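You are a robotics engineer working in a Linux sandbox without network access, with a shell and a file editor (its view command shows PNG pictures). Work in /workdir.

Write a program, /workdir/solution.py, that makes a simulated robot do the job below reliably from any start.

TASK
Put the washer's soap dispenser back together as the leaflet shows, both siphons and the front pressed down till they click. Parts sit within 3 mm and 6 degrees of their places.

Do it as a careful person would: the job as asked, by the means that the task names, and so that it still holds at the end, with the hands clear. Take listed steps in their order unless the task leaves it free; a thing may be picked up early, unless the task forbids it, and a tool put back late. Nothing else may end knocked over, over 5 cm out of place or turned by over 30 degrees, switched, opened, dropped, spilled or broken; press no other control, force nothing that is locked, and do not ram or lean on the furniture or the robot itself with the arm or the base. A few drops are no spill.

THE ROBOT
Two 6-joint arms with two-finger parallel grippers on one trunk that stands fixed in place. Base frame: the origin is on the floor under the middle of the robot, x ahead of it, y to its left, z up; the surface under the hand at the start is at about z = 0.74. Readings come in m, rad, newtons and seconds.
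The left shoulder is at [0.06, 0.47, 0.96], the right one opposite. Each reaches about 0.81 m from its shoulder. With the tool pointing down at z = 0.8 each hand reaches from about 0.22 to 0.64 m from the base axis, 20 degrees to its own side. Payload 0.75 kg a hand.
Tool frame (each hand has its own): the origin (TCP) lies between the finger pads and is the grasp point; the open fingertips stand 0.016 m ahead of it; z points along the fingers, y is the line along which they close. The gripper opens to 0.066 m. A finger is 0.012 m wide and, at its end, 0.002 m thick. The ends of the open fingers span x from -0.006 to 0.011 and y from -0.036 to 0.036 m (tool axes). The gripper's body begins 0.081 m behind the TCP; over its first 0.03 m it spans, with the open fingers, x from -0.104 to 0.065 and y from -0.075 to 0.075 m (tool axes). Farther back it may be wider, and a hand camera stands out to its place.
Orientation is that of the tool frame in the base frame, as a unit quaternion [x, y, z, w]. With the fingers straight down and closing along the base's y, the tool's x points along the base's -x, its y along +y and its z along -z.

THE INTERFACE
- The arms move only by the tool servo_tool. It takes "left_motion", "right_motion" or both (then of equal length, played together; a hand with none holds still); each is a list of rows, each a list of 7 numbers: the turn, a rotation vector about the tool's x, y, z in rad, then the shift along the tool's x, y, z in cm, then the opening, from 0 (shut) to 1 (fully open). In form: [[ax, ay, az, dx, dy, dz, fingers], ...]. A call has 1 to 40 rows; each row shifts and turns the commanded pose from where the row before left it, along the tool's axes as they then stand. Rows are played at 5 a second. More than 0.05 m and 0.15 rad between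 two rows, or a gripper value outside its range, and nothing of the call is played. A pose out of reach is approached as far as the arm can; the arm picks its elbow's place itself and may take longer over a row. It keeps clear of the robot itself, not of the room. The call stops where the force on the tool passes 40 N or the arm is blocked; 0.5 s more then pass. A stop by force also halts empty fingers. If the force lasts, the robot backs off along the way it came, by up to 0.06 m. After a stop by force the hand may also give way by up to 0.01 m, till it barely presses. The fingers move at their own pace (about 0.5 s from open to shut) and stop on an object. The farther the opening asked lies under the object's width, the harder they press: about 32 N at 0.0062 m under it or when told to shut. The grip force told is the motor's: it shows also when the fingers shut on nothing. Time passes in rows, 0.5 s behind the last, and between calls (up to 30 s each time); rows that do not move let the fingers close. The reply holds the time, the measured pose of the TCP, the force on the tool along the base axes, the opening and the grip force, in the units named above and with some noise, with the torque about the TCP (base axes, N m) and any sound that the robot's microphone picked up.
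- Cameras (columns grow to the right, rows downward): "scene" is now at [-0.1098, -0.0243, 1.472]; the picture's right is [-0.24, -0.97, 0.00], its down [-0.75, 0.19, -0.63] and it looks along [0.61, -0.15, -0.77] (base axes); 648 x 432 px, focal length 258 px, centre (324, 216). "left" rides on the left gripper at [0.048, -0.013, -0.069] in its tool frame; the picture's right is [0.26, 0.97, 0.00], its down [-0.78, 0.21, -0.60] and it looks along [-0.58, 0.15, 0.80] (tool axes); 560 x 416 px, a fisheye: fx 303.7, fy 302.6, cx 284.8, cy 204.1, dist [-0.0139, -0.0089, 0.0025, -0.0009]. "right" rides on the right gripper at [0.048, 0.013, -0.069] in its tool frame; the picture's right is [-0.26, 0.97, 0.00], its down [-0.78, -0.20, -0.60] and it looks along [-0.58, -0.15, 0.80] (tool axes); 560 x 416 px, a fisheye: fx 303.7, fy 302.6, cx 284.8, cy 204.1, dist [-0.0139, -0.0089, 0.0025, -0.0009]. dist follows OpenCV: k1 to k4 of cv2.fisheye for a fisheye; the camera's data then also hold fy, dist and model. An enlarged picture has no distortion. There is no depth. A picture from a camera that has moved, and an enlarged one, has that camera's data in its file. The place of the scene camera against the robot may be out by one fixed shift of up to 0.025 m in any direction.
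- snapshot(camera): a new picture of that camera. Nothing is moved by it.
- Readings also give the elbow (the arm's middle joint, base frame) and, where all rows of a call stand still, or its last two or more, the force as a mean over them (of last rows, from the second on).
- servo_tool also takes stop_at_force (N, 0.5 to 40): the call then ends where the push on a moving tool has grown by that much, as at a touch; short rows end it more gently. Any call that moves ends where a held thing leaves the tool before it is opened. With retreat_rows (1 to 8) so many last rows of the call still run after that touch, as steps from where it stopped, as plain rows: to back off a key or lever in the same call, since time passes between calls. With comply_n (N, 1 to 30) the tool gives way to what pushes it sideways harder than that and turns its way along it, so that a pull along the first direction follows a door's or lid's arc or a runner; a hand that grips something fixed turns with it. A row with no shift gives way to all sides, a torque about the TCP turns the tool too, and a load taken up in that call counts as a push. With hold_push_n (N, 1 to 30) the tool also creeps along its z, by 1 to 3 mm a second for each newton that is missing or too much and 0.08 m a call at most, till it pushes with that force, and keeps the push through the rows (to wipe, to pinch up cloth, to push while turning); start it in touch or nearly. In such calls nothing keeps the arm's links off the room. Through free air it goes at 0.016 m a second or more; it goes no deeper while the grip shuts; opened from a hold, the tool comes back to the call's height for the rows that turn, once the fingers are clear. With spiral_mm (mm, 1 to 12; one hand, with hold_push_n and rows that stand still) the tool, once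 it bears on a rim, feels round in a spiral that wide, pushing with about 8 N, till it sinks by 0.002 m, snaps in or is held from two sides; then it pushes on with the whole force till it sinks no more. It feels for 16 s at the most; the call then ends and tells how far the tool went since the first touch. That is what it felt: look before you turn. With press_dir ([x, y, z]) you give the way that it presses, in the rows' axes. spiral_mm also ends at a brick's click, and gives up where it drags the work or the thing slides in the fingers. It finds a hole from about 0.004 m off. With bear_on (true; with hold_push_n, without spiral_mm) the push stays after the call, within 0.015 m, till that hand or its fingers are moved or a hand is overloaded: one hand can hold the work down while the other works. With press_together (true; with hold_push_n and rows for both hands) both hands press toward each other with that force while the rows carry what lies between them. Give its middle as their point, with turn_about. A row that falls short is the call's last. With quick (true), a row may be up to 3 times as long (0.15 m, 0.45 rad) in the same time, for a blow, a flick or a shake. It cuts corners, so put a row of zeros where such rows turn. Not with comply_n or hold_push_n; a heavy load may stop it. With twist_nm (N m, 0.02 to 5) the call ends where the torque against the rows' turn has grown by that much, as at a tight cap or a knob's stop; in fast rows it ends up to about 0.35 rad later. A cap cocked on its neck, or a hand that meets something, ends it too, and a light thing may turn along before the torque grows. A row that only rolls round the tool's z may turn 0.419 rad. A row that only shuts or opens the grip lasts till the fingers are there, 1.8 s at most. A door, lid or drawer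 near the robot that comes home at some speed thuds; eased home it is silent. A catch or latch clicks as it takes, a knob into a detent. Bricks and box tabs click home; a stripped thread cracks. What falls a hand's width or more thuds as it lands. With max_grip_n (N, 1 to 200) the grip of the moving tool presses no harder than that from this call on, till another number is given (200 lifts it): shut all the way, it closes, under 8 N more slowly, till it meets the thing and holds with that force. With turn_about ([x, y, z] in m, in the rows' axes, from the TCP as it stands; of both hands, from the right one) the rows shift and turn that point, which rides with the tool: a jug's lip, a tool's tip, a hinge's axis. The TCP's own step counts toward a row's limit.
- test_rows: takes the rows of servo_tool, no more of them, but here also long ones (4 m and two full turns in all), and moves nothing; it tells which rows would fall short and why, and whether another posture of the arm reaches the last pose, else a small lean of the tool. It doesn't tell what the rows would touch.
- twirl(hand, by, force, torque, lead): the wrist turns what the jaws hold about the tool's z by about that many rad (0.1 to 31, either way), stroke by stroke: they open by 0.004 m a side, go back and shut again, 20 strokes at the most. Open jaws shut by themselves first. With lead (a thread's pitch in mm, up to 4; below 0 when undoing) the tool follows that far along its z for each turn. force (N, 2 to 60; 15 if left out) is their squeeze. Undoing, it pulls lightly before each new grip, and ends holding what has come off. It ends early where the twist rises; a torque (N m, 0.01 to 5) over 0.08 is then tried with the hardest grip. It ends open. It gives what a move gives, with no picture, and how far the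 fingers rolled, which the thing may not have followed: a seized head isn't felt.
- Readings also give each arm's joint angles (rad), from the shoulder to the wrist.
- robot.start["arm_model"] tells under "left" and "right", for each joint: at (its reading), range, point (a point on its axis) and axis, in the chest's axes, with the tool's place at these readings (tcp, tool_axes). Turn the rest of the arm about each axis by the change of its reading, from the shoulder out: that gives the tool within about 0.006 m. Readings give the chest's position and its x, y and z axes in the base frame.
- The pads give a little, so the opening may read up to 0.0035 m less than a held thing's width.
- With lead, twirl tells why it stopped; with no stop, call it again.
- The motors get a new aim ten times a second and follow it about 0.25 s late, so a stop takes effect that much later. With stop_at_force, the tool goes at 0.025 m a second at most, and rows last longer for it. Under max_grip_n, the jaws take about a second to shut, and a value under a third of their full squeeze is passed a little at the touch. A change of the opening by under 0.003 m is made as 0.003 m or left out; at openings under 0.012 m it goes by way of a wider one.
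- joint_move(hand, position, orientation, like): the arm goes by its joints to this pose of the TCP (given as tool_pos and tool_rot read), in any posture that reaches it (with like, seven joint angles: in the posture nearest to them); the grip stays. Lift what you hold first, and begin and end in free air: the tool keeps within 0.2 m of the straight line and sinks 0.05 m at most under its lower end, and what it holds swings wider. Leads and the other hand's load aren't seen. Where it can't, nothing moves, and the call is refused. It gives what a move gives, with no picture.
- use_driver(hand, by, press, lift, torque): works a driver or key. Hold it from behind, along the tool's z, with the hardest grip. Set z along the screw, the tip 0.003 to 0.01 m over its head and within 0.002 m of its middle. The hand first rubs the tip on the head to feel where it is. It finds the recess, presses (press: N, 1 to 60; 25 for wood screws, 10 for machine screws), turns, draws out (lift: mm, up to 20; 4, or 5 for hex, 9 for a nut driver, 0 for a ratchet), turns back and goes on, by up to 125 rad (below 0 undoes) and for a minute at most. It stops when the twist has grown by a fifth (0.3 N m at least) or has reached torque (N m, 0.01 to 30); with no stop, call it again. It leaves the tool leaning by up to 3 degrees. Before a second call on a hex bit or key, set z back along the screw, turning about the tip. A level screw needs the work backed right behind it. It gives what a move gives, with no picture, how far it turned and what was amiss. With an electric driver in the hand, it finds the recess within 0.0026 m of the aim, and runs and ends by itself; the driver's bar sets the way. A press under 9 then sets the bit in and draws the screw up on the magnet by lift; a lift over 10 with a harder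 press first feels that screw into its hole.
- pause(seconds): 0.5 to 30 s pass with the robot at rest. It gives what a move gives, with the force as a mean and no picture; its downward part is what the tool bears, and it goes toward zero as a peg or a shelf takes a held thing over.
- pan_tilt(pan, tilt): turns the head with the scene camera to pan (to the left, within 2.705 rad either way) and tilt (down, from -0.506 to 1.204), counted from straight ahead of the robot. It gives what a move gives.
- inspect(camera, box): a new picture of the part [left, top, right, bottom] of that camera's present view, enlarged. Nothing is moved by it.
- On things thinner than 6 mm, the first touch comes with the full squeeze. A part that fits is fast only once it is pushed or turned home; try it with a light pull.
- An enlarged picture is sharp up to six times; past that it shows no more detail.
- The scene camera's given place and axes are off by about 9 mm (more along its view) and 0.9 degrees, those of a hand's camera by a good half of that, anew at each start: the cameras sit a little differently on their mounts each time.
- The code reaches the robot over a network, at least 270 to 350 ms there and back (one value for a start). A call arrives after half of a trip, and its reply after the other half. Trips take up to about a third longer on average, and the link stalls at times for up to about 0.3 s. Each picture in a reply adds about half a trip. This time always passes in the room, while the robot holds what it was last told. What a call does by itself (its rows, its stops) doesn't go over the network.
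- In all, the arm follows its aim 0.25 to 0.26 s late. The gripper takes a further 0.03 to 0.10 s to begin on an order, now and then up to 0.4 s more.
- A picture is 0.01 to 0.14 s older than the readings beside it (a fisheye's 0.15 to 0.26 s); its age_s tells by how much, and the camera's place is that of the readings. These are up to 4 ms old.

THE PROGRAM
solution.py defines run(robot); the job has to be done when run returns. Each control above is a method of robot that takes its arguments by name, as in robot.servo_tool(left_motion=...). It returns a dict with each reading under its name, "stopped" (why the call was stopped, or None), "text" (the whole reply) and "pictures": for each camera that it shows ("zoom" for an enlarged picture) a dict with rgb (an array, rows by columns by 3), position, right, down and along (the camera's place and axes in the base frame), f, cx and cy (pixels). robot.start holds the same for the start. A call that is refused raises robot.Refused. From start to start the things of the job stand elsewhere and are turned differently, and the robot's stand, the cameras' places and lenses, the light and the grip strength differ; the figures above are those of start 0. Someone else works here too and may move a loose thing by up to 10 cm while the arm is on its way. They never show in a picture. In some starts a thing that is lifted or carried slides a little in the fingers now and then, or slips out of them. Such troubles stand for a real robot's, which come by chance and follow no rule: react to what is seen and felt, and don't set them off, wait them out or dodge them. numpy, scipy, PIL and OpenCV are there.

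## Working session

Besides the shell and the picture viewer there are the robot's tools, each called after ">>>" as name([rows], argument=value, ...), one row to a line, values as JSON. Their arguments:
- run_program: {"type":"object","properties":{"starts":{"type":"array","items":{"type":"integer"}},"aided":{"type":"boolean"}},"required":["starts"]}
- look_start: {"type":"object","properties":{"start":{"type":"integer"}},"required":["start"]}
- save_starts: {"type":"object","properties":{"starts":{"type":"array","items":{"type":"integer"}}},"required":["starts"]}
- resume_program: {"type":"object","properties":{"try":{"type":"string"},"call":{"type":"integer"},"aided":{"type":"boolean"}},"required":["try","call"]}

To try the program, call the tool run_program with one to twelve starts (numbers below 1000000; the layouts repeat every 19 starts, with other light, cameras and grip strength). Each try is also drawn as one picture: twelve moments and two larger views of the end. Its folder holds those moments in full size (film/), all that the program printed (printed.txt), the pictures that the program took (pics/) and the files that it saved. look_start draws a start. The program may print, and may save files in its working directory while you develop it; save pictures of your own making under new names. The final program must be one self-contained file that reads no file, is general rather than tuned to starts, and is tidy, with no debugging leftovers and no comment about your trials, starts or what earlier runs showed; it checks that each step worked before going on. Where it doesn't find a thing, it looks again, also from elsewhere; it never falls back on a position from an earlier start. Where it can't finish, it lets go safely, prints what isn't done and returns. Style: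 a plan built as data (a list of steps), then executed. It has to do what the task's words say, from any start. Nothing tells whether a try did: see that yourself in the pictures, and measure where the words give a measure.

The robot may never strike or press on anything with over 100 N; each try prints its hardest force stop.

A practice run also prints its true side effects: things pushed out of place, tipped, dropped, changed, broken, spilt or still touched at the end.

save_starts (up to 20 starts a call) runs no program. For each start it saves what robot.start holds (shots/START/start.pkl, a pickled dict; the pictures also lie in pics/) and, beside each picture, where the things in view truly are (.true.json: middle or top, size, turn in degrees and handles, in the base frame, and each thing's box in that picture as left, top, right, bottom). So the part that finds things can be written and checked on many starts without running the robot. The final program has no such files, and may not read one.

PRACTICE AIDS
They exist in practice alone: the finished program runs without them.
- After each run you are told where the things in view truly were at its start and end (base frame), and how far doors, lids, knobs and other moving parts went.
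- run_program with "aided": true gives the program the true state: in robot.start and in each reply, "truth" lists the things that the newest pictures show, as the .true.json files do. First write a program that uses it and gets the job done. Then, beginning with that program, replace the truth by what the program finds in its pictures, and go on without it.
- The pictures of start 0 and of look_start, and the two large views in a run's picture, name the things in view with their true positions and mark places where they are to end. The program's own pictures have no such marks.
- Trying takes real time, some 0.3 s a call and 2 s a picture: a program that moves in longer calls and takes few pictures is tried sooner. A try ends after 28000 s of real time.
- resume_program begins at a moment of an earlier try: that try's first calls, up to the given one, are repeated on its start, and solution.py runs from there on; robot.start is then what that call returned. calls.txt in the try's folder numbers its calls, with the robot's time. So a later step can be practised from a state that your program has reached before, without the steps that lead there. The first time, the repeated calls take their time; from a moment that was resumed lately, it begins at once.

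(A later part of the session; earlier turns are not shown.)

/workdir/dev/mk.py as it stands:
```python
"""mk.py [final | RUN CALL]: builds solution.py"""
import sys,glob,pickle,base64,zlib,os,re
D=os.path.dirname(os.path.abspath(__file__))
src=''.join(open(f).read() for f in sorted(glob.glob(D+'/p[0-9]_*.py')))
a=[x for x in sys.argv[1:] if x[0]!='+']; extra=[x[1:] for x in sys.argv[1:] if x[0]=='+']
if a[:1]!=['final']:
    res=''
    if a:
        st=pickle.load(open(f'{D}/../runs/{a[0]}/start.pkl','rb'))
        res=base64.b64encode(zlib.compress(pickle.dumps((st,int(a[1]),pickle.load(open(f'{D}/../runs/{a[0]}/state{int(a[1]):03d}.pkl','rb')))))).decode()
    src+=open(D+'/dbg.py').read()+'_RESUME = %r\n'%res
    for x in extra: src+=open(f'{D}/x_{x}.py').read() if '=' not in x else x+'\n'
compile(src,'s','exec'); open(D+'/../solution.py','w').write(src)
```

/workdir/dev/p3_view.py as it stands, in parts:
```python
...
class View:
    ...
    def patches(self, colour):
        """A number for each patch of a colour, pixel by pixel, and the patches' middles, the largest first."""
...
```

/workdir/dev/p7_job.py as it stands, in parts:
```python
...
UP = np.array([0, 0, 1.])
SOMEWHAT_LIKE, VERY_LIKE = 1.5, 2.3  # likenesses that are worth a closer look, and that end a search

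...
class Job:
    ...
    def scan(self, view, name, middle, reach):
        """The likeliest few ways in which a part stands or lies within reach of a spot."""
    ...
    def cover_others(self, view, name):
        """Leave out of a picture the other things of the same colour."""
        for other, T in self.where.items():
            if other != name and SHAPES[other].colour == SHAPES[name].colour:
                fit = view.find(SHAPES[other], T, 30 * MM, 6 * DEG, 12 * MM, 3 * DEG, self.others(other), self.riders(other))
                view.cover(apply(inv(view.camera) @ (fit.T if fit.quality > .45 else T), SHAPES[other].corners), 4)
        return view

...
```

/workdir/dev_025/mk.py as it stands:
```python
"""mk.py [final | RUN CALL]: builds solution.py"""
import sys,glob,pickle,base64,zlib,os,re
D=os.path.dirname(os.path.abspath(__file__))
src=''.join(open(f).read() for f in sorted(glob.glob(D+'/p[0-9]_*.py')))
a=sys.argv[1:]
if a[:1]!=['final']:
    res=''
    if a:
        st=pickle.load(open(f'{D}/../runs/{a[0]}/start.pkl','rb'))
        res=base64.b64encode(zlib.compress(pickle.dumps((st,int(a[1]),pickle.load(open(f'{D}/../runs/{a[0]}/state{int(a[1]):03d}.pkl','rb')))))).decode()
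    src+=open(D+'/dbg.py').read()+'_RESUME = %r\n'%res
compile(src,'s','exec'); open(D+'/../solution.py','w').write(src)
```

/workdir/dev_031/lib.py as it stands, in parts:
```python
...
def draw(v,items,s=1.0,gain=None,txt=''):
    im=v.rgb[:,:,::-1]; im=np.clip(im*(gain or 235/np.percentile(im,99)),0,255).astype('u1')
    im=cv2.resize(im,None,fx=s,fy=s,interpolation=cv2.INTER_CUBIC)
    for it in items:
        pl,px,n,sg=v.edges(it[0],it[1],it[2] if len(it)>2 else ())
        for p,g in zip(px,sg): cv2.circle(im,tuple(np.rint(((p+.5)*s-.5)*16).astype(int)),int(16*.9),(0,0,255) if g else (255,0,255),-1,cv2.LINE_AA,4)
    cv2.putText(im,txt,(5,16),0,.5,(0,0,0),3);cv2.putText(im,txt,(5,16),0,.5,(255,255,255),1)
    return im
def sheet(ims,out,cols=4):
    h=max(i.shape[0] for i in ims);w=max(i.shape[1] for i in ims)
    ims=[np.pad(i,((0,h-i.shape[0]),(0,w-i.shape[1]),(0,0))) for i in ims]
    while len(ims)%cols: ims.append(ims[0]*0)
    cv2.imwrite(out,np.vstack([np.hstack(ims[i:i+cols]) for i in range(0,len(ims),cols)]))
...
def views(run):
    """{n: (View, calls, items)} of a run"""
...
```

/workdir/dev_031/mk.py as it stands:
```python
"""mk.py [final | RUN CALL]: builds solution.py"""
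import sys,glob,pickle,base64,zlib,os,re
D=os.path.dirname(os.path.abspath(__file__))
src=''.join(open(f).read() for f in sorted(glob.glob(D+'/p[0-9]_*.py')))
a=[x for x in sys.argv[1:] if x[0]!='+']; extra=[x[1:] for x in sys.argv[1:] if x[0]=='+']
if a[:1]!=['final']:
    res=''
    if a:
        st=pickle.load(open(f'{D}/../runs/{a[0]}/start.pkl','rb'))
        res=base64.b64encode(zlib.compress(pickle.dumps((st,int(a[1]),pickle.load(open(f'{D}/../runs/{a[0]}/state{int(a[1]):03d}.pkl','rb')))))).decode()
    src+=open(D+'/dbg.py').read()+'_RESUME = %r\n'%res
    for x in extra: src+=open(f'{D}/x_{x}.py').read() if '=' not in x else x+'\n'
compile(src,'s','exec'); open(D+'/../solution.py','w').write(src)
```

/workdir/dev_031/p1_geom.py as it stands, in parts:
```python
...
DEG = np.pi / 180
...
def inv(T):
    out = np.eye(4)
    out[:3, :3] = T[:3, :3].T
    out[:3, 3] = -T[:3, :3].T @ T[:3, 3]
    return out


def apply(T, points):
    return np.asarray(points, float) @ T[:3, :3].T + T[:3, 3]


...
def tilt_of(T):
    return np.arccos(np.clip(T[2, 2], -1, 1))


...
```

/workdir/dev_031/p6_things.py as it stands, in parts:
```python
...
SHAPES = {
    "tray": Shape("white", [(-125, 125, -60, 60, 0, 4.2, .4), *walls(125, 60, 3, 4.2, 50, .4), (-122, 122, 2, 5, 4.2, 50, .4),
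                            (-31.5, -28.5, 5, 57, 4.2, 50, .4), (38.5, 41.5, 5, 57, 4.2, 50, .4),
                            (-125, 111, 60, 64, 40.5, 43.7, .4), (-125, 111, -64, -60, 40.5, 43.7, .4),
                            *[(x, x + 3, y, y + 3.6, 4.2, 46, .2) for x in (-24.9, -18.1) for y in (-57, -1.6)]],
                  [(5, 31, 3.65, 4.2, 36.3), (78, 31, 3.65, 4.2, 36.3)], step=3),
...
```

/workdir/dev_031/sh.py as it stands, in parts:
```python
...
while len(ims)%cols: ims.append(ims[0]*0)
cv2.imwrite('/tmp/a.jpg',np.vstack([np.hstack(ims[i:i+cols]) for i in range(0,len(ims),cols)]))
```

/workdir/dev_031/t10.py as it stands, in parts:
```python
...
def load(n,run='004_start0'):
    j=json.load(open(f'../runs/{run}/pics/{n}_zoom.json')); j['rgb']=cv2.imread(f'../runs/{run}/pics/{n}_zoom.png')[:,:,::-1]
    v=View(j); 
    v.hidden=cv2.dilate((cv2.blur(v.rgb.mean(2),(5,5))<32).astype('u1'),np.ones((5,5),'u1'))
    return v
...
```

```bash
cd /workdir/dev; cat > t38.py <<'E'
from lib import *
import time
ims=[]
def test(run,n,spot,reach,reset=False):
    V=views(run); v=V[n][0]
    st=[pickle.load(open(f,'rb')) for f in sorted(glob.glob(f'/workdir/runs/{run}/state*.pkl')) if int(f[-7:-4])<=n+1][-1][2]
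    if reset: v.hidden=(v.rgb.max(2)==0).astype('u1')
    job=object.__new__(Job); job.where=st['where']; job.seated=st['seated']; t=time.time()
    fits=job.scan(job.cover_others(v,'front'),'front',spot,reach)
    print(run,n,' '.join('m%.2f q%.2f t%.0f (%.0f %.0f);'%(f.merit,f.quality,tilt_of(f.T)/DEG,*apply(f.T,SHAPES['front'].middle)[:2]*1e3) for f in fits[:3]),'%.0fs'%(time.time()-t),flush=True)
    im=draw(v,[(SHAPES['front'],inv(v.camera)@fits[0].T)],txt=run); im[v.patches('white')[0]>0,0]=0; im[v.hidden>0]//=2
    ims.append(cv2.resize(im,None,fx=400/im.shape[1],fy=400/im.shape[1],interpolation=cv2.INTER_AREA))
for a in [('032_start2',402,(.3,-.15),.2),('032_start2',405,(.3,-.15),.2),('032_start3',326,(.3,-.15),.2),('032_start3',329,(.3,-.2),.2),('032_start5',563,(.3,-.15),.2),('032_start5',572,(.36,-.25),.09),('032_start7',367,(.3,-.15),.2),('032_start7',370,(.4,-.18),.09),('032_start7',340,(.4,-.3),.15),('032_start7',343,(.43,-.36),.09)]: test(*a)
for s in (21,22,23,24,25,26):
    run='031_start%d'%s; V=views(run); n=[k for k in V if V[k][0].tag=='survey'][-1]; test(run,n,(.4,-.33),.15,True)
sheet(ims,'/tmp/a.jpg',4)
E
python3 t38.py
```

```text
032_start2 402 m2.25 q0.59 t86 (243 -253); m2.00 q0.59 t86 (252 -250); m1.77 q0.55 t2 (243 -226); 1s
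032_start2 405 m2.16 q0.80 t87 (244 -266); m2.03 q0.89 t92 (250 -258); m1.90 q0.81 t0 (271 -254); 5s
032_start3 326 m2.48 q0.81 t91 (330 -282); m1.95 q0.36 t101 (341 -286); m0.67 q0.59 t1 (282 -137); 1s
032_start3 329 m2.64 q0.92 t90 (335 -285); m2.16 q0.46 t78 (331 -284); m1.67 q0.62 t2 (309 -250); 4s
032_start5 563 m2.88 q0.93 t96 (373 -252); m2.35 q0.48 t99 (370 -250); m0.77 q0.68 t0 (297 -103); 1s
032_start5 572 m2.31 q0.95 t96 (361 -248); m2.31 q0.94 t84 (361 -247); m2.06 q0.72 t84 (360 -247); 2s
032_start7 367 m2.68 q0.94 t87 (422 -181); m1.44 q0.33 t88 (402 -154); m0.77 q0.68 t2 (293 -224); 1s
032_start7 370 m2.35 q0.96 t87 (412 -177); m2.07 q0.55 t99 (392 -149); m1.24 q0.52 t0 (398 -132); 2s
032_start7 340 m2.13 q0.84 t1 (443 -362); m0.72 q0.35 t94 (515 -441); m0.70 q0.31 t91 (468 -403); 1s
032_start7 343 m2.05 q0.79 t1 (440 -361); m1.20 q0.70 t89 (436 -339); m0.94 q0.48 t88 (435 -339); 2s
031_start21 11 m1.96 q0.77 t1 (340 -403); m0.89 q0.55 t91 (333 -438); m0.89 q0.48 t95 (396 -320); 1s
031_start22 8 m2.05 q0.78 t0 (376 -375); m0.79 q0.40 t81 (419 -283); m0.74 q0.42 t86 (417 -284); 1s
031_start23 11 m1.72 q0.77 t0 (425 -414); m0.91 q0.69 t90 (367 -370); m0.88 q0.44 t95 (444 -309); 1s
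031_start24 8 m2.40 q0.83 t1 (413 -349); m0.82 q0.44 t90 (456 -258); m0.72 q0.33 t93 (466 -422); 1s
031_start25 8 m0.94 q0.49 t80 (489 -406); m0.79 q0.42 t92 (460 -356); m0.62 q0.58 t0 (302 -327); 1s
031_start26 8 m2.15 q0.79 t1 (446 -368); m0.92 q0.50 t86 (479 -276); m0.87 q0.43 t92 (479 -275); 1s
```

View /tmp/a.jpg

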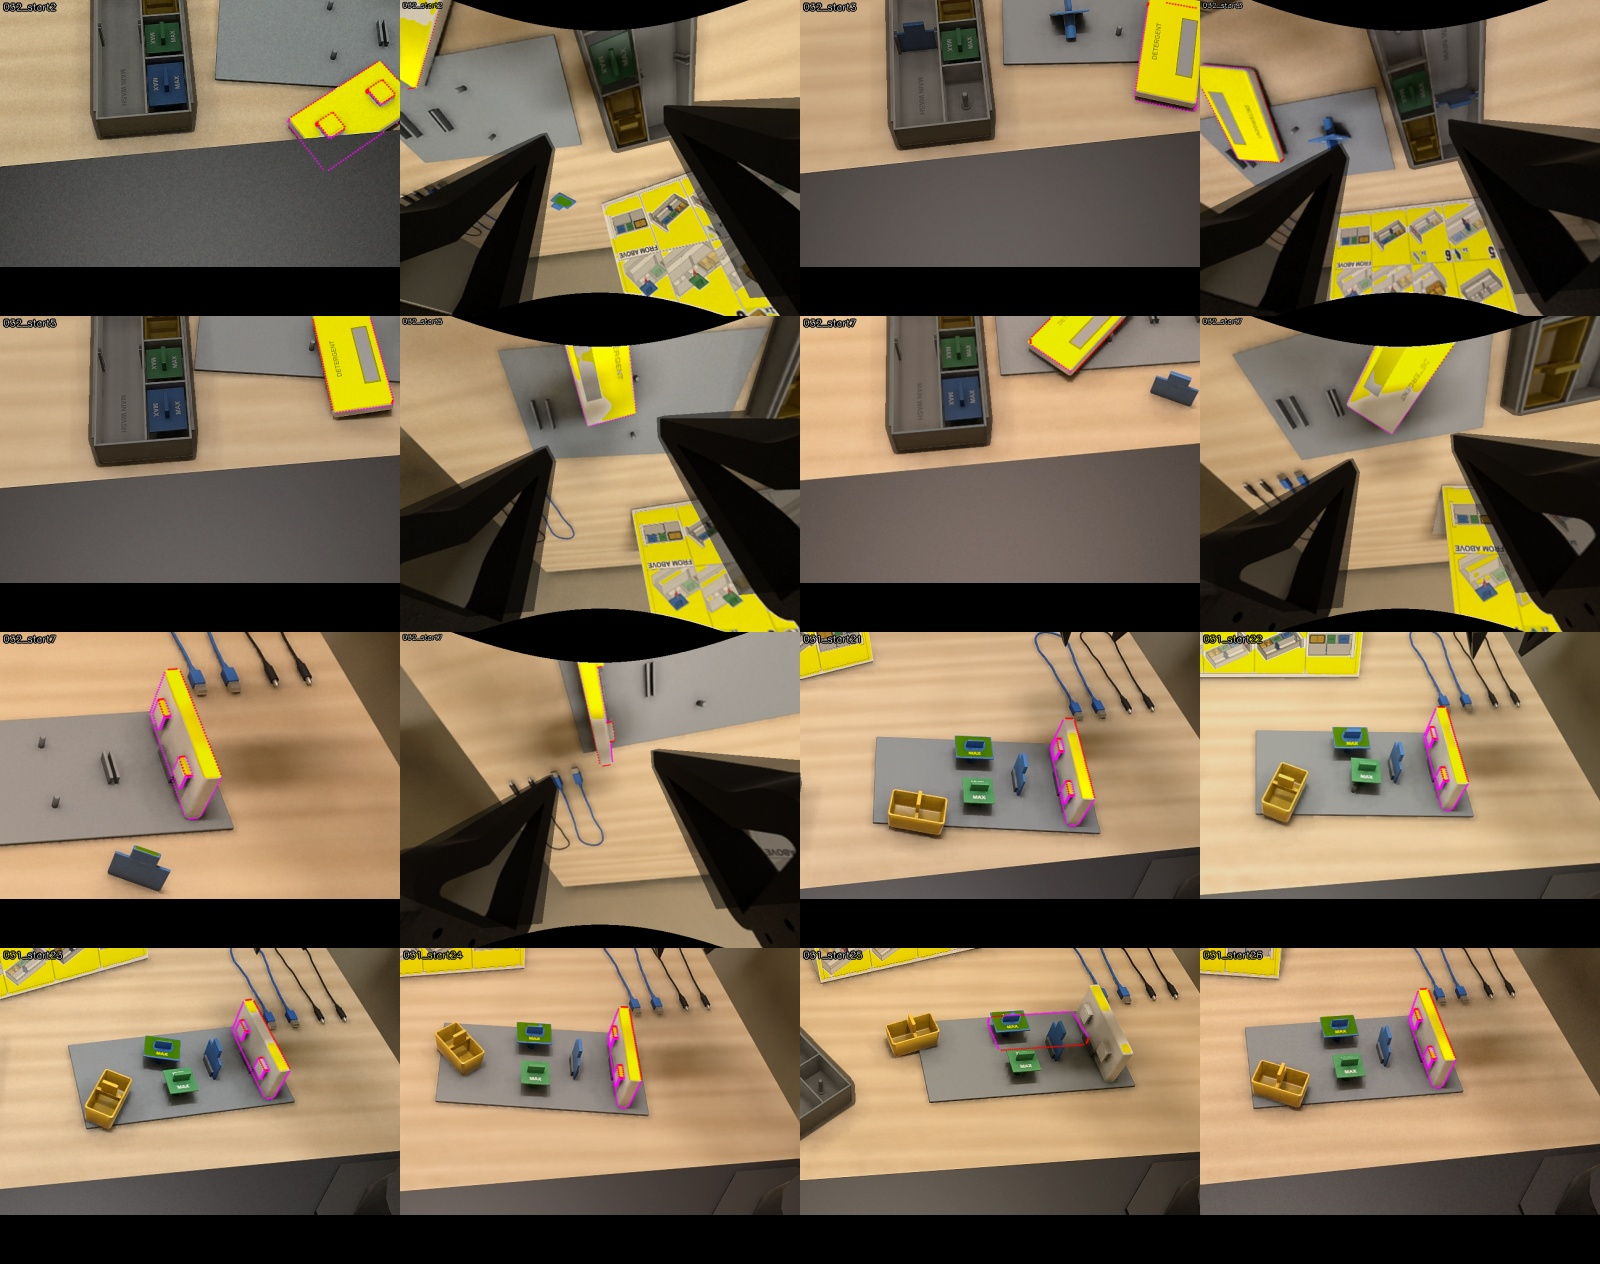

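```bash
cd /workdir/dev; sed -i 's/SOMEWHAT_LIKE, VERY_LIKE = 1.5, 2.3 /SOMEWHAT_LIKE, VERY_LIKE = 1.5, 2.1 /' p7_job.py; python3 mk.py +drop; cat > dr.sh <<'E'
#!/bin/bash
for r in /workdir/runs/$1*; do echo "## $r"; grep -E "DROPPED|SEARCHED|TRUTH|TROUBLE|choose|hand_over|press |sweep|Error" $r/log.txt | sed -E 's/ +/ /g; s/!! TROUBLE/!!/; s/hold \[[^]]*\]//; s/ siphon//' | cut -d' ' -f2,4- | awk '/DROPPED/{on=1; next} /has slipped out/{next} /press/{if(on) print; on=0; next} on||/!!/{k=$0; sub(/^[0-9]+ /,"",k); if(!(k in s) || $2=="!!") print; s[k]=1}' | cut -c1-110; done
E
chmod +x dr.sh
```

```text
(no output)
```

>>> run_program(starts=[8,9,11,14], aided=true)

```text
start 8: the program ran to its end; ended at 1882 s after 550 calls; force stops 0; side effects: none; picture: runs/033_start8/film.png
truly, at the start (base frame, m): soap dispenser middle [0.42, 0.114, 0.765], turned -75.0 degrees; soap divider middle [0.392, -0.342, 0.778], turned -89.0 degrees; prewash insert middle [0.428, -0.09, 0.777], turned -73.0 degrees; bleach siphon middle [0.327, -0.252, 0.774], turned 62.0 degrees; softener siphon middle [0.417, -0.23, 0.774], turned 156.0 degrees; dispenser front middle [0.393, -0.416, 0.786], turned -89.0 degrees; draining board middle [0.391, -0.284, 0.752], turned -89.0 degrees; network plug middle [0.516, -0.488, 0.746], turned 90.0 degrees; dispenser leaflet middle [0.746, -0.046, 0.873], turned -85.0 degrees; network plug middle [0.516, -0.532, 0.746], turned 90.0 degrees
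truly, at the end (base frame, m): soap dispenser middle [0.373, 0.045, 0.765], turned -178.0 degrees; soap divider middle [0.394, 0.017, 0.795], turned 2.0 degrees; prewash insert middle [0.45, 0.017, 0.776], turned -177.0 degrees; bleach siphon middle [0.365, -0.064, 0.759], turned -174.0 degrees; softener siphon middle [0.239, -0.125, 0.759], turned 169.0 degrees; dispenser front middle [0.324, -0.323, 0.766], turned 1.0 degrees; bottom letter boxes door middle [0.497, -0.656, 1.07], turned to 0.0 degrees (shut 0.0, open 105.0); draining board middle [0.391, -0.284, 0.752], turned -89.0 degrees; network plug middle [0.516, -0.488, 0.746], turned 90.0 degrees; network plug middle [0.516, -0.532, 0.746], turned 90.0 degrees; teal t-shirt middle [0.58, 0.483, 0.781], its own corners (two of the hem, then the upper outer ends) [[0.644, 0.483, 0.746], [0.583, 0.48, 0.746], [0.545, 0.577, 0.746], [0.63, 0.402, 0.746]], the middle of its top edge [0.505, 0.512, 0.751], 18% lying open; third letter boxes door middle [0.497, -0.656, 1.21], turned to 0.0 degrees (shut 0.0, open 105.0); power plug middle [0.518, -0.588, 0.745], turned 90.0 degrees; blue network lead middle [0.648, -0.51, 0.743]; power plug middle [0.518, -0.632, 0.745], turned 90.0 degrees; washing tub middle [0.665, 0.49, 0.777], turned 0.0 degrees
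truly, parts that move: bottom letter boxes door turns from 0 (shut) to 105 (open) degrees: 0 at the start, 0 to 0 on the way, 0 at the end; third letter boxes door turns from 0 (shut) to 105 (open) degrees: 0 at the start, 0 to 0 on the way, 0 at the end
Trouble: the insert has slipped out of the fingers
Trouble: the bleach siphon has slipped out of the fingers
Trouble: the right hand has missed the bleach siphon
Trouble: the right hand has missed the bleach siphon
Trouble: the right hand has missed the bleach siphon
Trouble: the bleach siphon is not where it was
Trouble: the bleach siphon is not where it was
Not done: put_in ['bleach siphon']
Trouble: the softener siphon has slipped out of the fingers
Trouble: no hand can take the softener siphon where it lies
Trouble: no hand can take the softener siphon where it lies
Trouble: no hand can take the softener siphon where it lies
Trouble: no hand can take the softener siphon where it lies
Trouble: no hand can take the softener siphon where it lies
Not done: put_in ['softener siphon']
Trouble: the divider has slipped out of the fingers
Trouble: the right hand has not got round the divider
Trouble: the divider is not where it was
Trouble: the divider is not where it was
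Trouble: the divider is not where it was
Trouble: the divider is not where it was
Not done: put_in ['divider']
Trouble: the front has slipped out of the fingers
Trouble: no hand can take the front where it lies
Trouble: no hand can take the front where it lies
Trouble: no hand can take the front where it lies
Trouble: no hand can take the front where it lies
Trouble: no hand can take the front where it lies
Not done: put_in ['front']

start 9: the program ran to its end; ended at 2100 s after 637 calls; force stops 0; side effects: none; picture: runs/033_start9/film.png
truly, at the start (base frame, m): soap dispenser middle [0.419, 0.119, 0.765], turned -95.0 degrees; soap divider middle [0.372, -0.326, 0.778], turned -89.0 degrees; prewash insert middle [0.4, -0.127, 0.778], turned 159.0 degrees; bleach siphon middle [0.327, -0.254, 0.774], turned -89.0 degrees; softener siphon middle [0.399, -0.243, 0.774], turned 117.0 degrees; dispenser front middle [0.374, -0.401, 0.786], turned -89.0 degrees; draining board middle [0.371, -0.268, 0.752], turned -89.0 degrees; network plug middle [0.516, -0.488, 0.746], turned 90.0 degrees; dispenser leaflet middle [0.726, 0.002, 0.873], turned -94.0 degrees
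truly, at the end (base frame, m): soap dispenser middle [0.37, 0.033, 0.765], turned -179.0 degrees; soap divider middle [0.315, -0.324, 0.749], turned -25.0 degrees; prewash insert middle [0.447, 0.003, 0.776], turned -1.0 degrees; bleach siphon middle [0.366, 0.002, 0.775], turned -179.0 degrees; softener siphon middle [0.293, 0.001, 0.775], turned -1.0 degrees; dispenser front middle [0.195, -0.043, 0.78], turned 1.0 degrees; bottom letter boxes door middle [0.497, -0.656, 1.07], turned to 0.0 degrees (shut 0.0, open 105.0); draining board middle [0.372, -0.27, 0.752], turned -89.0 degrees; network plug middle [0.516, -0.488, 0.746], turned 90.0 degrees; teal t-shirt middle [0.579, 0.483, 0.781], its own corners (two of the hem, then the upper outer ends) [[0.644, 0.483, 0.746], [0.583, 0.481, 0.746], [0.545, 0.577, 0.746], [0.63, 0.402, 0.746]], the middle of its top edge [0.504, 0.512, 0.751], 18% lying open; network plug middle [0.516, -0.532, 0.746], turned 90.0 degrees; third letter boxes door middle [0.497, -0.656, 1.21], turned to 0.0 degrees (shut 0.0, open 105.0); power plug middle [0.518, -0.588, 0.745], turned 90.0 degrees; blue network lead middle [0.648, -0.51, 0.743]; power plug middle [0.518, -0.632, 0.745], turned 90.0 degrees; washing tub middle [0.665, 0.49, 0.777], turned 0.0 degrees
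truly, parts that move: bottom letter boxes door turns from 0 (shut) to 105 (open) degrees: 0 at the start, 0 to 0 on the way, 0 at the end; third letter boxes door turns from 0 (shut) to 105 (open) degrees: 0 at the start, 0 to 0 on the way, 0 at the end; second letter boxes door turns from 0 (shut) to 105 (open) degrees: 0 at the start, 0 to 0 on the way, 0 at the end
Trouble: the insert has slipped out of the fingers
Trouble: the bleach siphon has slipped out of the fingers
Trouble: the right hand has not got round the bleach siphon
Trouble: the softener siphon has slipped out of the fingers
Trouble: the divider has slipped out of the fingers
Trouble: the divider is not where it was
Trouble: the divider is not where it was
Trouble: the divider is not where it was
Trouble: the divider is not where it was
Trouble: the divider is not where it was
Not done: put_in ['divider']
Trouble: the front has slipped out of the fingers
Trouble: no hand can take the front where it lies
Trouble: no hand can take the front where it lies
Trouble: no hand can take the front where it lies
Trouble: no hand can take the front where it lies
Trouble: no hand can take the front where it lies
Not done: put_in ['front']

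start 11: the program ran to its end; ended at 1913 s after 587 calls; force stops 1, the hardest at 40 N; side effects: none; picture: runs/033_start11/film.png
truly, at the start (base frame, m): soap dispenser middle [0.36, 0.191, 0.765], turned 114.0 degrees; soap divider middle [0.345, -0.298, 0.778], turned -90.0 degrees; prewash insert middle [0.327, -0.134, 0.778], turned -166.0 degrees; bleach siphon middle [0.301, -0.225, 0.774], turned -90.0 degrees; softener siphon middle [0.389, -0.225, 0.774], turned -90.0 degrees; dispenser front middle [0.345, -0.372, 0.786], turned -90.0 degrees; draining board middle [0.345, -0.24, 0.752], turned -90.0 degrees; network plug middle [0.466, -0.438, 0.746], turned 90.0 degrees; network plug middle [0.466, -0.482, 0.746], turned 90.0 degrees; bottom letter boxes door middle [0.447, -0.606, 1.07], turned to 0.0 degrees (shut 0.0, open 105.0); blue network lead middle [0.598, -0.46, 0.743]; power plug middle [0.468, -0.538, 0.745], turned 90.0 degrees
truly, at the end (base frame, m): soap dispenser middle [0.383, 0.005, 0.765], turned -174.0 degrees; soap divider middle [0.4, 0.035, 0.776], turned -174.0 degrees; prewash insert middle [0.462, -0.019, 0.776], turned 7.0 degrees; bleach siphon middle [0.199, -0.275, 0.763], turned -14.0 degrees; softener siphon middle [0.489, -0.092, 0.759], turned -163.0 degrees; dispenser front middle [0.314, -0.145, 0.759], turned -111.0 degrees; bottom letter boxes door middle [0.447, -0.606, 1.07], turned to 0.0 degrees (shut 0.0, open 105.0); network plug middle [0.466, -0.438, 0.746], turned 90.0 degrees; network plug middle [0.466, -0.482, 0.746], turned 90.0 degrees; third letter boxes door middle [0.447, -0.606, 1.21], turned to 0.0 degrees (shut 0.0, open 105.0); draining board middle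 [0.35, -0.247, 0.752], turned -88.0 degrees; power plug middle [0.468, -0.538, 0.745], turned 90.0 degrees; teal t-shirt middle [0.53, 0.533, 0.781], its own corners (two of the hem, then the upper outer ends) [[0.594, 0.533, 0.746], [0.533, 0.53, 0.746], [0.495, 0.627, 0.746], [0.58, 0.452, 0.746]], the middle of its top edge [0.455, 0.562, 0.751], 18% lying open; blue network lead middle [0.598, -0.46, 0.743]; power plug middle [0.468, -0.582, 0.745], turned 90.0 degrees; black power lead middle [0.598, -0.56, 0.742]
truly, parts that move: bottom letter boxes door turns from 0 (shut) to 105 (open) degrees: 0 at the start, 0 to 0 on the way, 0 at the end; third letter boxes door turns from 0 (shut) to 105 (open) degrees: 0 at the start, 0 to 0 on the way, 0 at the end
Trouble: the insert is not where it was
Trouble: the insert has slipped out of the fingers
Trouble: the bleach siphon has slipped out of the fingers
Trouble: something is under the right hand
Trouble: something is under the right hand
Trouble: something is under the right hand
Trouble: something is under the right hand
Trouble: the right hand cannot reach there
Not done: put_in ['bleach siphon']
Trouble: the softener siphon is not where it was
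Trouble: the softener siphon is not in sight
Trouble: the softener siphon is not in sight
Trouble: the softener siphon is not in sight
Trouble: the right hand was stopped: stopped in row 2 (right hand): the force on the tool passed its limit at 40 N (the readings are from after the stop); the commanded pose is now the measured one
Trouble: the softener siphon has slipped out of the fingers
Not done: put_in ['softener siphon']
Trouble: the divider has slipped out of the fingers
Trouble: the front has slipped out of the fingers
Trouble: no hand can take the front where it lies
Trouble: no hand can take the front where it lies
Trouble: no hand can take the front where it lies
Trouble: no hand can take the front where it lies
Trouble: no hand can take the front where it lies
Not done: put_in ['front']

start 14: the program ran to its end; ended at 1947 s after 630 calls; force stops 0; side effects: sd front is still touched; picture: runs/033_start14/film.png
truly, at the start (base frame, m): soap dispenser middle [0.407, 0.13, 0.765], turned -46.0 degrees; soap divider middle [0.345, -0.298, 0.778], turned -90.0 degrees; prewash insert middle [0.398, -0.075, 0.778], turned 90.0 degrees; bleach siphon middle [0.318, -0.237, 0.774], turned -73.0 degrees; softener siphon middle [0.389, -0.225, 0.774], turned -90.0 degrees; dispenser front middle [0.345, -0.372, 0.786], turned -90.0 degrees; draining board middle [0.345, -0.24, 0.752], turned -90.0 degrees; network plug middle [0.466, -0.438, 0.746], turned 90.0 degrees; dispenser leaflet middle [0.683, -0.046, 0.873], turned -85.0 degrees; network plug middle [0.466, -0.482, 0.746], turned 90.0 degrees; bottom letter boxes door middle [0.447, -0.606, 1.07], turned to 0.0 degrees (shut 0.0, open 105.0); blue network lead middle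 [0.598, -0.46, 0.743]; power plug middle [0.468, -0.538, 0.745], turned 90.0 degrees
truly, at the end (base frame, m): soap dispenser middle [0.365, 0.043, 0.765], turned 179.0 degrees; soap divider middle [0.385, 0.07, 0.776], turned -1.0 degrees; prewash insert middle [0.441, 0.01, 0.776], turned 179.0 degrees; bleach siphon middle [0.359, 0.012, 0.775], turned 179.0 degrees; softener siphon middle [0.286, 0.013, 0.775], turned -1.0 degrees; dispenser front middle [0.218, -0.038, 0.783], turned -164.0 degrees; bottom letter boxes door middle [0.447, -0.606, 1.07], turned to 0.0 degrees (shut 0.0, open 105.0); network plug middle [0.466, -0.438, 0.746], turned 90.0 degrees; network plug middle [0.466, -0.482, 0.746], turned 90.0 degrees; third letter boxes door middle [0.447, -0.606, 1.21], turned to 0.0 degrees (shut 0.0, open 105.0); power plug middle [0.468, -0.538, 0.745], turned 90.0 degrees; draining board middle [0.344, -0.24, 0.752], turned -90.0 degrees; teal t-shirt middle [0.53, 0.533, 0.781], its own corners (two of the hem, then the upper outer ends) [[0.594, 0.533, 0.746], [0.533, 0.53, 0.746], [0.495, 0.627, 0.746], [0.58, 0.452, 0.746]], the middle of its top edge [0.455, 0.562, 0.751], 18% lying open; blue network lead middle [0.598, -0.46, 0.743]; power plug middle [0.468, -0.582, 0.745], turned 90.0 degrees; black power lead middle [0.598, -0.56, 0.742]
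truly, parts that move: bottom letter boxes door turns from 0 (shut) to 105 (open) degrees: 0 at the start, 0 to 0 on the way, 0 at the end; third letter boxes door turns from 0 (shut) to 105 (open) degrees: 0 at the start, 0 to 0 on the way, 0 at the end; second letter boxes door turns from 0 (shut) to 105 (open) degrees: 0 at the start, 0 to 0 on the way, 0 at the end
Trouble: the insert is not where it was
Trouble: the insert has slipped out of the fingers
Trouble: the bleach siphon has slipped out of the fingers
Trouble: the left hand was stopped: stopped in row 10 (left hand): the held thing left the tool; the commanded pose is now the measured one
Trouble: the softener siphon has slipped out of the fingers
Trouble: the right hand cannot reach there
Trouble: the front has slipped out of the fingers
Trouble: no hand can take the front where it lies
Trouble: no hand can take the front where it lies
Trouble: no hand can take the front where it lies
Trouble: no hand can take the front where it lies
Trouble: no hand can take the front where it lies
Not done: put_in ['front']
```

```bash
cd /workdir; dev/dr.sh 033
```

```text
## /workdir/runs/033_start11
36 !! the insert is not where it was
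72 SEARCHED (400.6 -140.1 775.5) yaw -152.7 tilt 3.3
73 TRUTH insert [ 399. -133. 778.] -153.0 0
73 choose right tab True thick 6.0  tool (401.7 -139.1 802.3) yaw -62.2 tilt 21.5
309 clicked False after 2
314 right tab True thick 6.0  tool (293.1 -222.3 802.9) yaw -89.0 tilt 15.1
369 bleach
438 (205.1 -278.5 754.2) yaw 164.7 tilt 138.7
438 bleach [ 199. -275. 763.] -14.0 138
438 right tab False thick 14.0  tool (203.0 -286.2 777.0) yaw 76.2 tilt 6.7
461 something is under the right hand
556 (206.3 -279.2 751.7) yaw 163.6 tilt 138.6
556 right tab False thick 14.0  tool (202.3 -293.7 775.3) yaw -103.6 tilt 6.7
676 (206.0 -279.1 751.9) yaw 73.1 tilt 138.6
676 right tab False thick 14.0  tool (205.4 -280.1 767.6) yaw 75.9 tilt 18.6
796 (205.9 -279.3 752.6) yaw 164.3 tilt 138.3
796 right tab False thick 14.0  tool (203.8 -286.9 770.5) yaw -103.3 tilt 18.4
870 (41, array([ 0.9, 1.1, 0.3, -0.5, 1.4, 0.9]), array([ 0.5, -0.2, 2.1, -0. , 1.2, 0.5]))
885 (27, array([ 0.9, 1.2, 0.3, -0.6, 1.3, 0.9]), array([ 1. , 0.3, 1.4, -0. , 1.4, 1. ]))
886 (35, array([ 0.9, 1.2, 0.3, -0.6, 1.3, 0.9]), array([ 0.3, 0.1, 1.6, -0. , 1.5, 0.3]))
916 None
916 (206.2 -280.2 762.5) yaw 163.9 tilt 138.4
916 the right hand cannot reach there
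916 (36, array([ 0.9, 1.2, 0.2, -0.6, 1.3, 0.9]), array([ 0.3, 0.1, 1.6, -0. , 1.5, 0.3]))
920 right tab True thick 6.0  tool (395.7 -227.3 800.8) yaw 91.1 tilt 14.9
926 the softener is not where it was
926 (36, array([ 0.9, 1.2, 0.2, -0.6, 1.2, 1. ]), array([ 0.3, 0.1, 1.6, -0. , 1.5, 0.3]))
941 (36, array([ 0.9, 1.2, 0.3, -0.6, 1.1, 1.1]), array([ 0.3, 0.1, 1.6, -0. , 1.5, 0.3]))
970 (30, array([ 0.9, 1.2, 0.4, -0.6, 1.1, 1.1]), array([ 0.6, 0.4, 1.7, -0. , 1.1, 0.6]))
973 (36, array([ 1. , 1.2, 0.3, -0.6, 1.1, 1.1]), array([ 0.3, 0.1, 1.6, -0. , 1.5, 0.3]))
1008 (41, array([ 1. , 1.2, 0.4, -0.7, 1.1, 1.1]), array([ 0.5, -0.2, 2.1, -0. , 1.2, 0.5]))
1014 (37, array([ 1. , 1.2, 0.5, -0.7, 0.9, 1.2]), array([ 0.3, 0.1, 1.6, -0. , 1.5, 0.3]))
1024 (27, array([ 1. , 1.2, 0.5, -0.7, 0.9, 1.2]), array([ 1. , 0.3, 1.4, -0. , 1.4, 1. ]))
1026 (9, array([ 1. , 1.2, 0.5, -0.7, 0.9, 1.2]), array([ 1. , 1.2, 0.5, -0.7, 1. , 1.1]))
1049 (32, array([ 1. , 1.2, 0.5, -0.7, 0.9, 1.3]), array([ 0.3, 0.4, 1.3, -0. , 1.4, 0.3]))
1052 (11, array([ 1. , 1.2, 0.6, -0.7, 0.9, 1.3]), array([ 1. , 1.1, 0.5, -0.7, 0.9, 1.2]))
1054 (37, array([ 1. , 1.2, 0.5, -0.7, 0.9, 1.3]), array([ 0.3, 0.1, 1.6, -0. , 1.5, 0.3]))
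1065 (27, array([ 1. , 1.2, 0.6, -0.8, 0.8, 1.3]), array([ 0.7, 0.8, 0.7, -0. , 1.7, 2.3]))
1066 (11, array([ 1. , 1.2, 0.6, -0.8, 0.8, 1.3]), array([ 1. , 1.1, 0.6, -0.7, 0.9, 1.2]))
1068 (39, array([ 1. , 1.2, 0.7, -1. , 0.6, 1.3]), array([ 0.3, 0.1, 1.6, -0. , 1.5, 0.3]))
1094 (396.0 -228.4 772.2) yaw 91.0 tilt 0.6
1094 softener [ 389. -225. 774.] -90.0 0
1094 the softener is not in sight
1094 (12, array([ 1. , 1.2, 0.7, -1.1, 0.6, 1.3]), array([ 1. , 1.1, 0.8, -0.9, 0.6, 1.2]))
1096 (39, array([ 1. , 1.2, 0.8, -1.1, 0.6, 1.3]), array([ 0.3, 0.1, 1.6, -0. , 1.5, 0.3]))
1112 (32, array([ 1. , 1.2, 0.8, -1.1, 0.6, 1.3]), array([ 0.6, 0.4, 1.7, -0. , 1.1, 0.7]))
1133 (11, array([ 1. , 1.2, 0.8, -1.2, 0.5, 1.4]), array([ 1. , 1.1, 0.8, -1. , 0.6, 1.3]))
1134 (41, array([ 1. , 1.2, 0.8, -1.2, 0.5, 1.4]), array([ 0.3, 0.1, 1.6, -0. , 1.5, 0.3]))
1187 (11, array([ 1. , 1.2, 0.8, -1.2, 0.5, 1.5]), array([ 1. , 1.1, 0.8, -1.1, 0.5, 1.3]))
1243 (33, array([ 1. , 1.2, 0.8, -1.3, 0.5, 1.5]), array([ 0.7, 0.8, 0.7, -0. , 1.7, 2.3]))
1375 (37, array([ 1. , 1.2, 0.9, -1.7, 0.4, 1.8]), array([ 0.7, 0.8, 0.7, -0. , 1.7, 2.3]))
1402 softener [ 389. -227. 774.] -90.0 0
1417 softener [ 389. -235. 774.] -89.0 0
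1417 the right hand was stopped: stopped in row 2 (right hand): the force on the tool passed its limit at 40 N
1475 softener
1520 right tab True thick 27.6  tool (348.8 -308.0 806.0) yaw -90.8 tilt 25.4
1565 divider
1595 (436.0 -192.6 747.3) yaw -47.6 tilt 89.2
1595 divider [ 435. -190. 749.] -49.0 88
1595 right tab False thick 58.0  tool (427.5 -183.2 759.7) yaw 132.3 tilt 5.2
1652 (62, array([ 0.7, 0.5, 1.4, 0. , 1.4, -1.7]), array([0.7, 0.5, 1.4, 1. , 1.1, 2. ]))
1709 done
1758 right tab True thick 18.0  tool (356.0 -390.4 818.8) yaw 1.0 tilt 0.3
1804 front
1828 (319.1 -149.4 755.0) yaw -108.7 tilt 90.0
1828 front [ 314. -145. 759.] -111.0 90
1828 no hand can take the front where it lies
1848 (319.2 -149.4 755.5) yaw 74.2 tilt 89.7
1867 (319.5 -149.8 755.7) yaw -106.9 tilt 90.2
1887 (319.1 -149.5 755.1) yaw -108.9 tilt 90.3
1907 (319.8 -149.7 755.7) yaw -106.7 tilt 90.1
## /workdir/runs/033_start14
36 !! the insert is not where it was
77 SEARCHED (454.3 -58.6 774.3) yaw 97.0 tilt 8.4
78 TRUTH insert [452. -68. 776.] 94.0 10
78 choose right tab True thick 6.0  tool (458.3 -59.3 800.9) yaw 6.6 tilt 12.3
327 clicked False after 2
332 right tab True thick 6.0  tool (310.4 -229.6 806.3) yaw -72.3 tilt 15.7
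381 bleach
408 (393.3 -110.1 768.2) yaw -44.9 tilt 137.5
408 bleach [ 396. -114. 769.] -49.0 138
408 right tab False thick 14.0  tool (404.4 -99.3 791.4) yaw 43.4 tilt 5.5
449 (39, array([ 0.8, 0.5, 1.4, -0. , 1.2, 0.1]), array([0.7, 0.5, 1.7, 1.5, 1. , 1.8]))
508 done
512 the left hand was stopped: stopped in row 10 (left hand): the held thing left the tool; the commanded pose
535 (442.2 -363.5 764.6) yaw 116.9 tilt 118.4
535 bleach [ 441. -361. 771.] -115.0 117
535 right tab False thick 14.0  tool (446.9 -388.1 778.5) yaw -92.2 tilt 39.0
594 (60, array([0.3, 0.1, 1.6, 0. , 1.5, 0.4]), array([ 0.6, 0.3, 2.1, 2. , 1.1, -2.6]))
649 (69, array([ 0.7, 0.4, 1.9, 2. , 0.9, -2.4]), array([ 1. , 0.5, 1.4, -0.2, 1.1, 1.2]))
712 clicked True after 6
716 right tab True thick 6.0  tool (382.0 -221.0 802.9) yaw -90.8 tilt 15.5
761 softener
788 (431.9 -199.9 764.2) yaw 147.3 tilt 66.5
788 softener [ 433. -203. 764.] -45.0 67
788 right tab False thick 14.0  tool (416.5 -217.6 763.9) yaw -132.7 tilt 21.8
814 right tab False thick 14.0  tool (415.6 -222.7 762.6) yaw -134.8 tilt 17.8
954 clicked True after 8
959 right tab True thick 27.6  tool (341.2 -293.8 805.9) yaw -92.4 tilt 30.6
1017 None
1017 the right hand cannot reach there
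1071 right tab True thick 18.0  tool (333.5 -370.3 822.1) yaw -0.6 tilt 0.9
1123 front
1279 (639.7 -168.9 760.9) yaw 7.5 tilt 90.0
1279 front [219. -38. 783.] -163.0 15
1279 no hand can take the front where it lies
1443 (640.1 -168.6 759.2) yaw 7.1 tilt 88.0
1610 (639.0 -168.0 763.4) yaw 8.1 tilt 90.4
1777 (638.9 -167.1 763.5) yaw 8.2 tilt 90.6
1777 front [218. -38. 783.] -164.0 16
1944 (639.9 -169.0 759.5) yaw 7.8 tilt 88.3
## /workdir/runs/033_start8
54 SEARCHED (333.3 -44.7 773.6) yaw 178.8 tilt 2.6
55 TRUTH insert [336. -52. 772.] 3.0 0
55 choose right tab True thick 6.0  tool (334.3 -46.3 800.1) yaw -90.9 tilt 13.9
92 press clicked False after 2
## /workdir/runs/033_start9
55 SEARCHED (462.2 21.7 809.8) yaw -166.9 tilt 57.4
56 TRUTH insert [458. 18. 815.] 29.0 56
56 choose right tab False thick 40.0  tool (495.6 8.5 837.3) yaw 32.3 tilt 41.6
91 hand_over done
324 clicked False after 2
329 right tab True thick 6.0  tool (322.0 -253.2 803.0) yaw -90.2 tilt 15.1
379 bleach
407 (430.6 -56.0 758.6) yaw -81.4 tilt 138.5
407 bleach [427. -57. 763.] -79.0 138
407 right tab False thick 14.0  tool (435.2 -55.3 776.2) yaw -173.4 tilt 5.5
452 the right hand has not got round the bleach
469 right tab False thick 14.0  tool (442.3 -52.6 782.6) yaw 7.0 tilt 5.6
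516 (37, array([ 0.9, 0.7, 0.8, -0.1, 1.5, 0.7]), array([0.7, 0.5, 1.7, 1.4, 1. , 1.9]))
570 done
622 clicked True after 8
626 right tab True thick 6.0  tool (401.8 -243.6 803.5) yaw 116.7 tilt 14.5
672 softener
701 (379.5 -200.7 763.0) yaw 125.5 tilt 56.8
701 softener [ 376. -200. 768.] 129.0 55
701 right tab True thick 6.0  tool (366.2 -182.2 780.7) yaw 125.6 tilt 21.8
809 clicked True after 7
814 right tab True thick 27.6  tool (376.0 -327.3 806.0) yaw -91.6 tilt 30.5
862 divider
889 (314.5 -331.4 750.4) yaw -19.9 tilt 90.3
889 divider [ 316. -323. 749.] -24.0 88
889 right tab False thick 58.0  tool (301.8 -325.9 763.9) yaw -26.0 tilt 19.6
903 right tab False thick 58.0  tool (295.5 -324.8 758.9) yaw -26.7 tilt 7.1
937 (67, array([ 0.7, -0.2, 2.2, -0.2, 1. , 1.2]), array([ 0.7, 0.4, 1.8, 1.8, 0.9, -2.3]))
972 the divider is not where it was
997 (53, array([0.2, 0.1, 1.7, 0. , 1.4, 0.2]), array([ 0.7, 0.4, 1.8, 1.8, 0.9, -2.3]))
1045 (53, array([0.2, 0.1, 1.7, 0. , 1.4, 0.3]), array([ 0.7, 0.4, 1.8, 1.8, 0.9, -2.3]))
1221 right tab True thick 18.0  tool (376.3 -410.1 818.9) yaw 0.2 tilt 0.4
1269 front
1435 (663.4 -47.7 758.6) yaw -10.0 tilt 82.4
1435 front [195. -43. 780.] 1.0 180
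1435 None
1435 no hand can take the front where it lies
1608 (663.3 -47.4 760.2) yaw -9.6 tilt 82.6
1768 (673.1 10.1 755.5) yaw -9.5 tilt 88.3
1932 (661.5 -51.3 772.0) yaw -9.6 tilt 85.8
2096 (670.2 7.0 763.4) yaw -8.5 tilt 86.2
```

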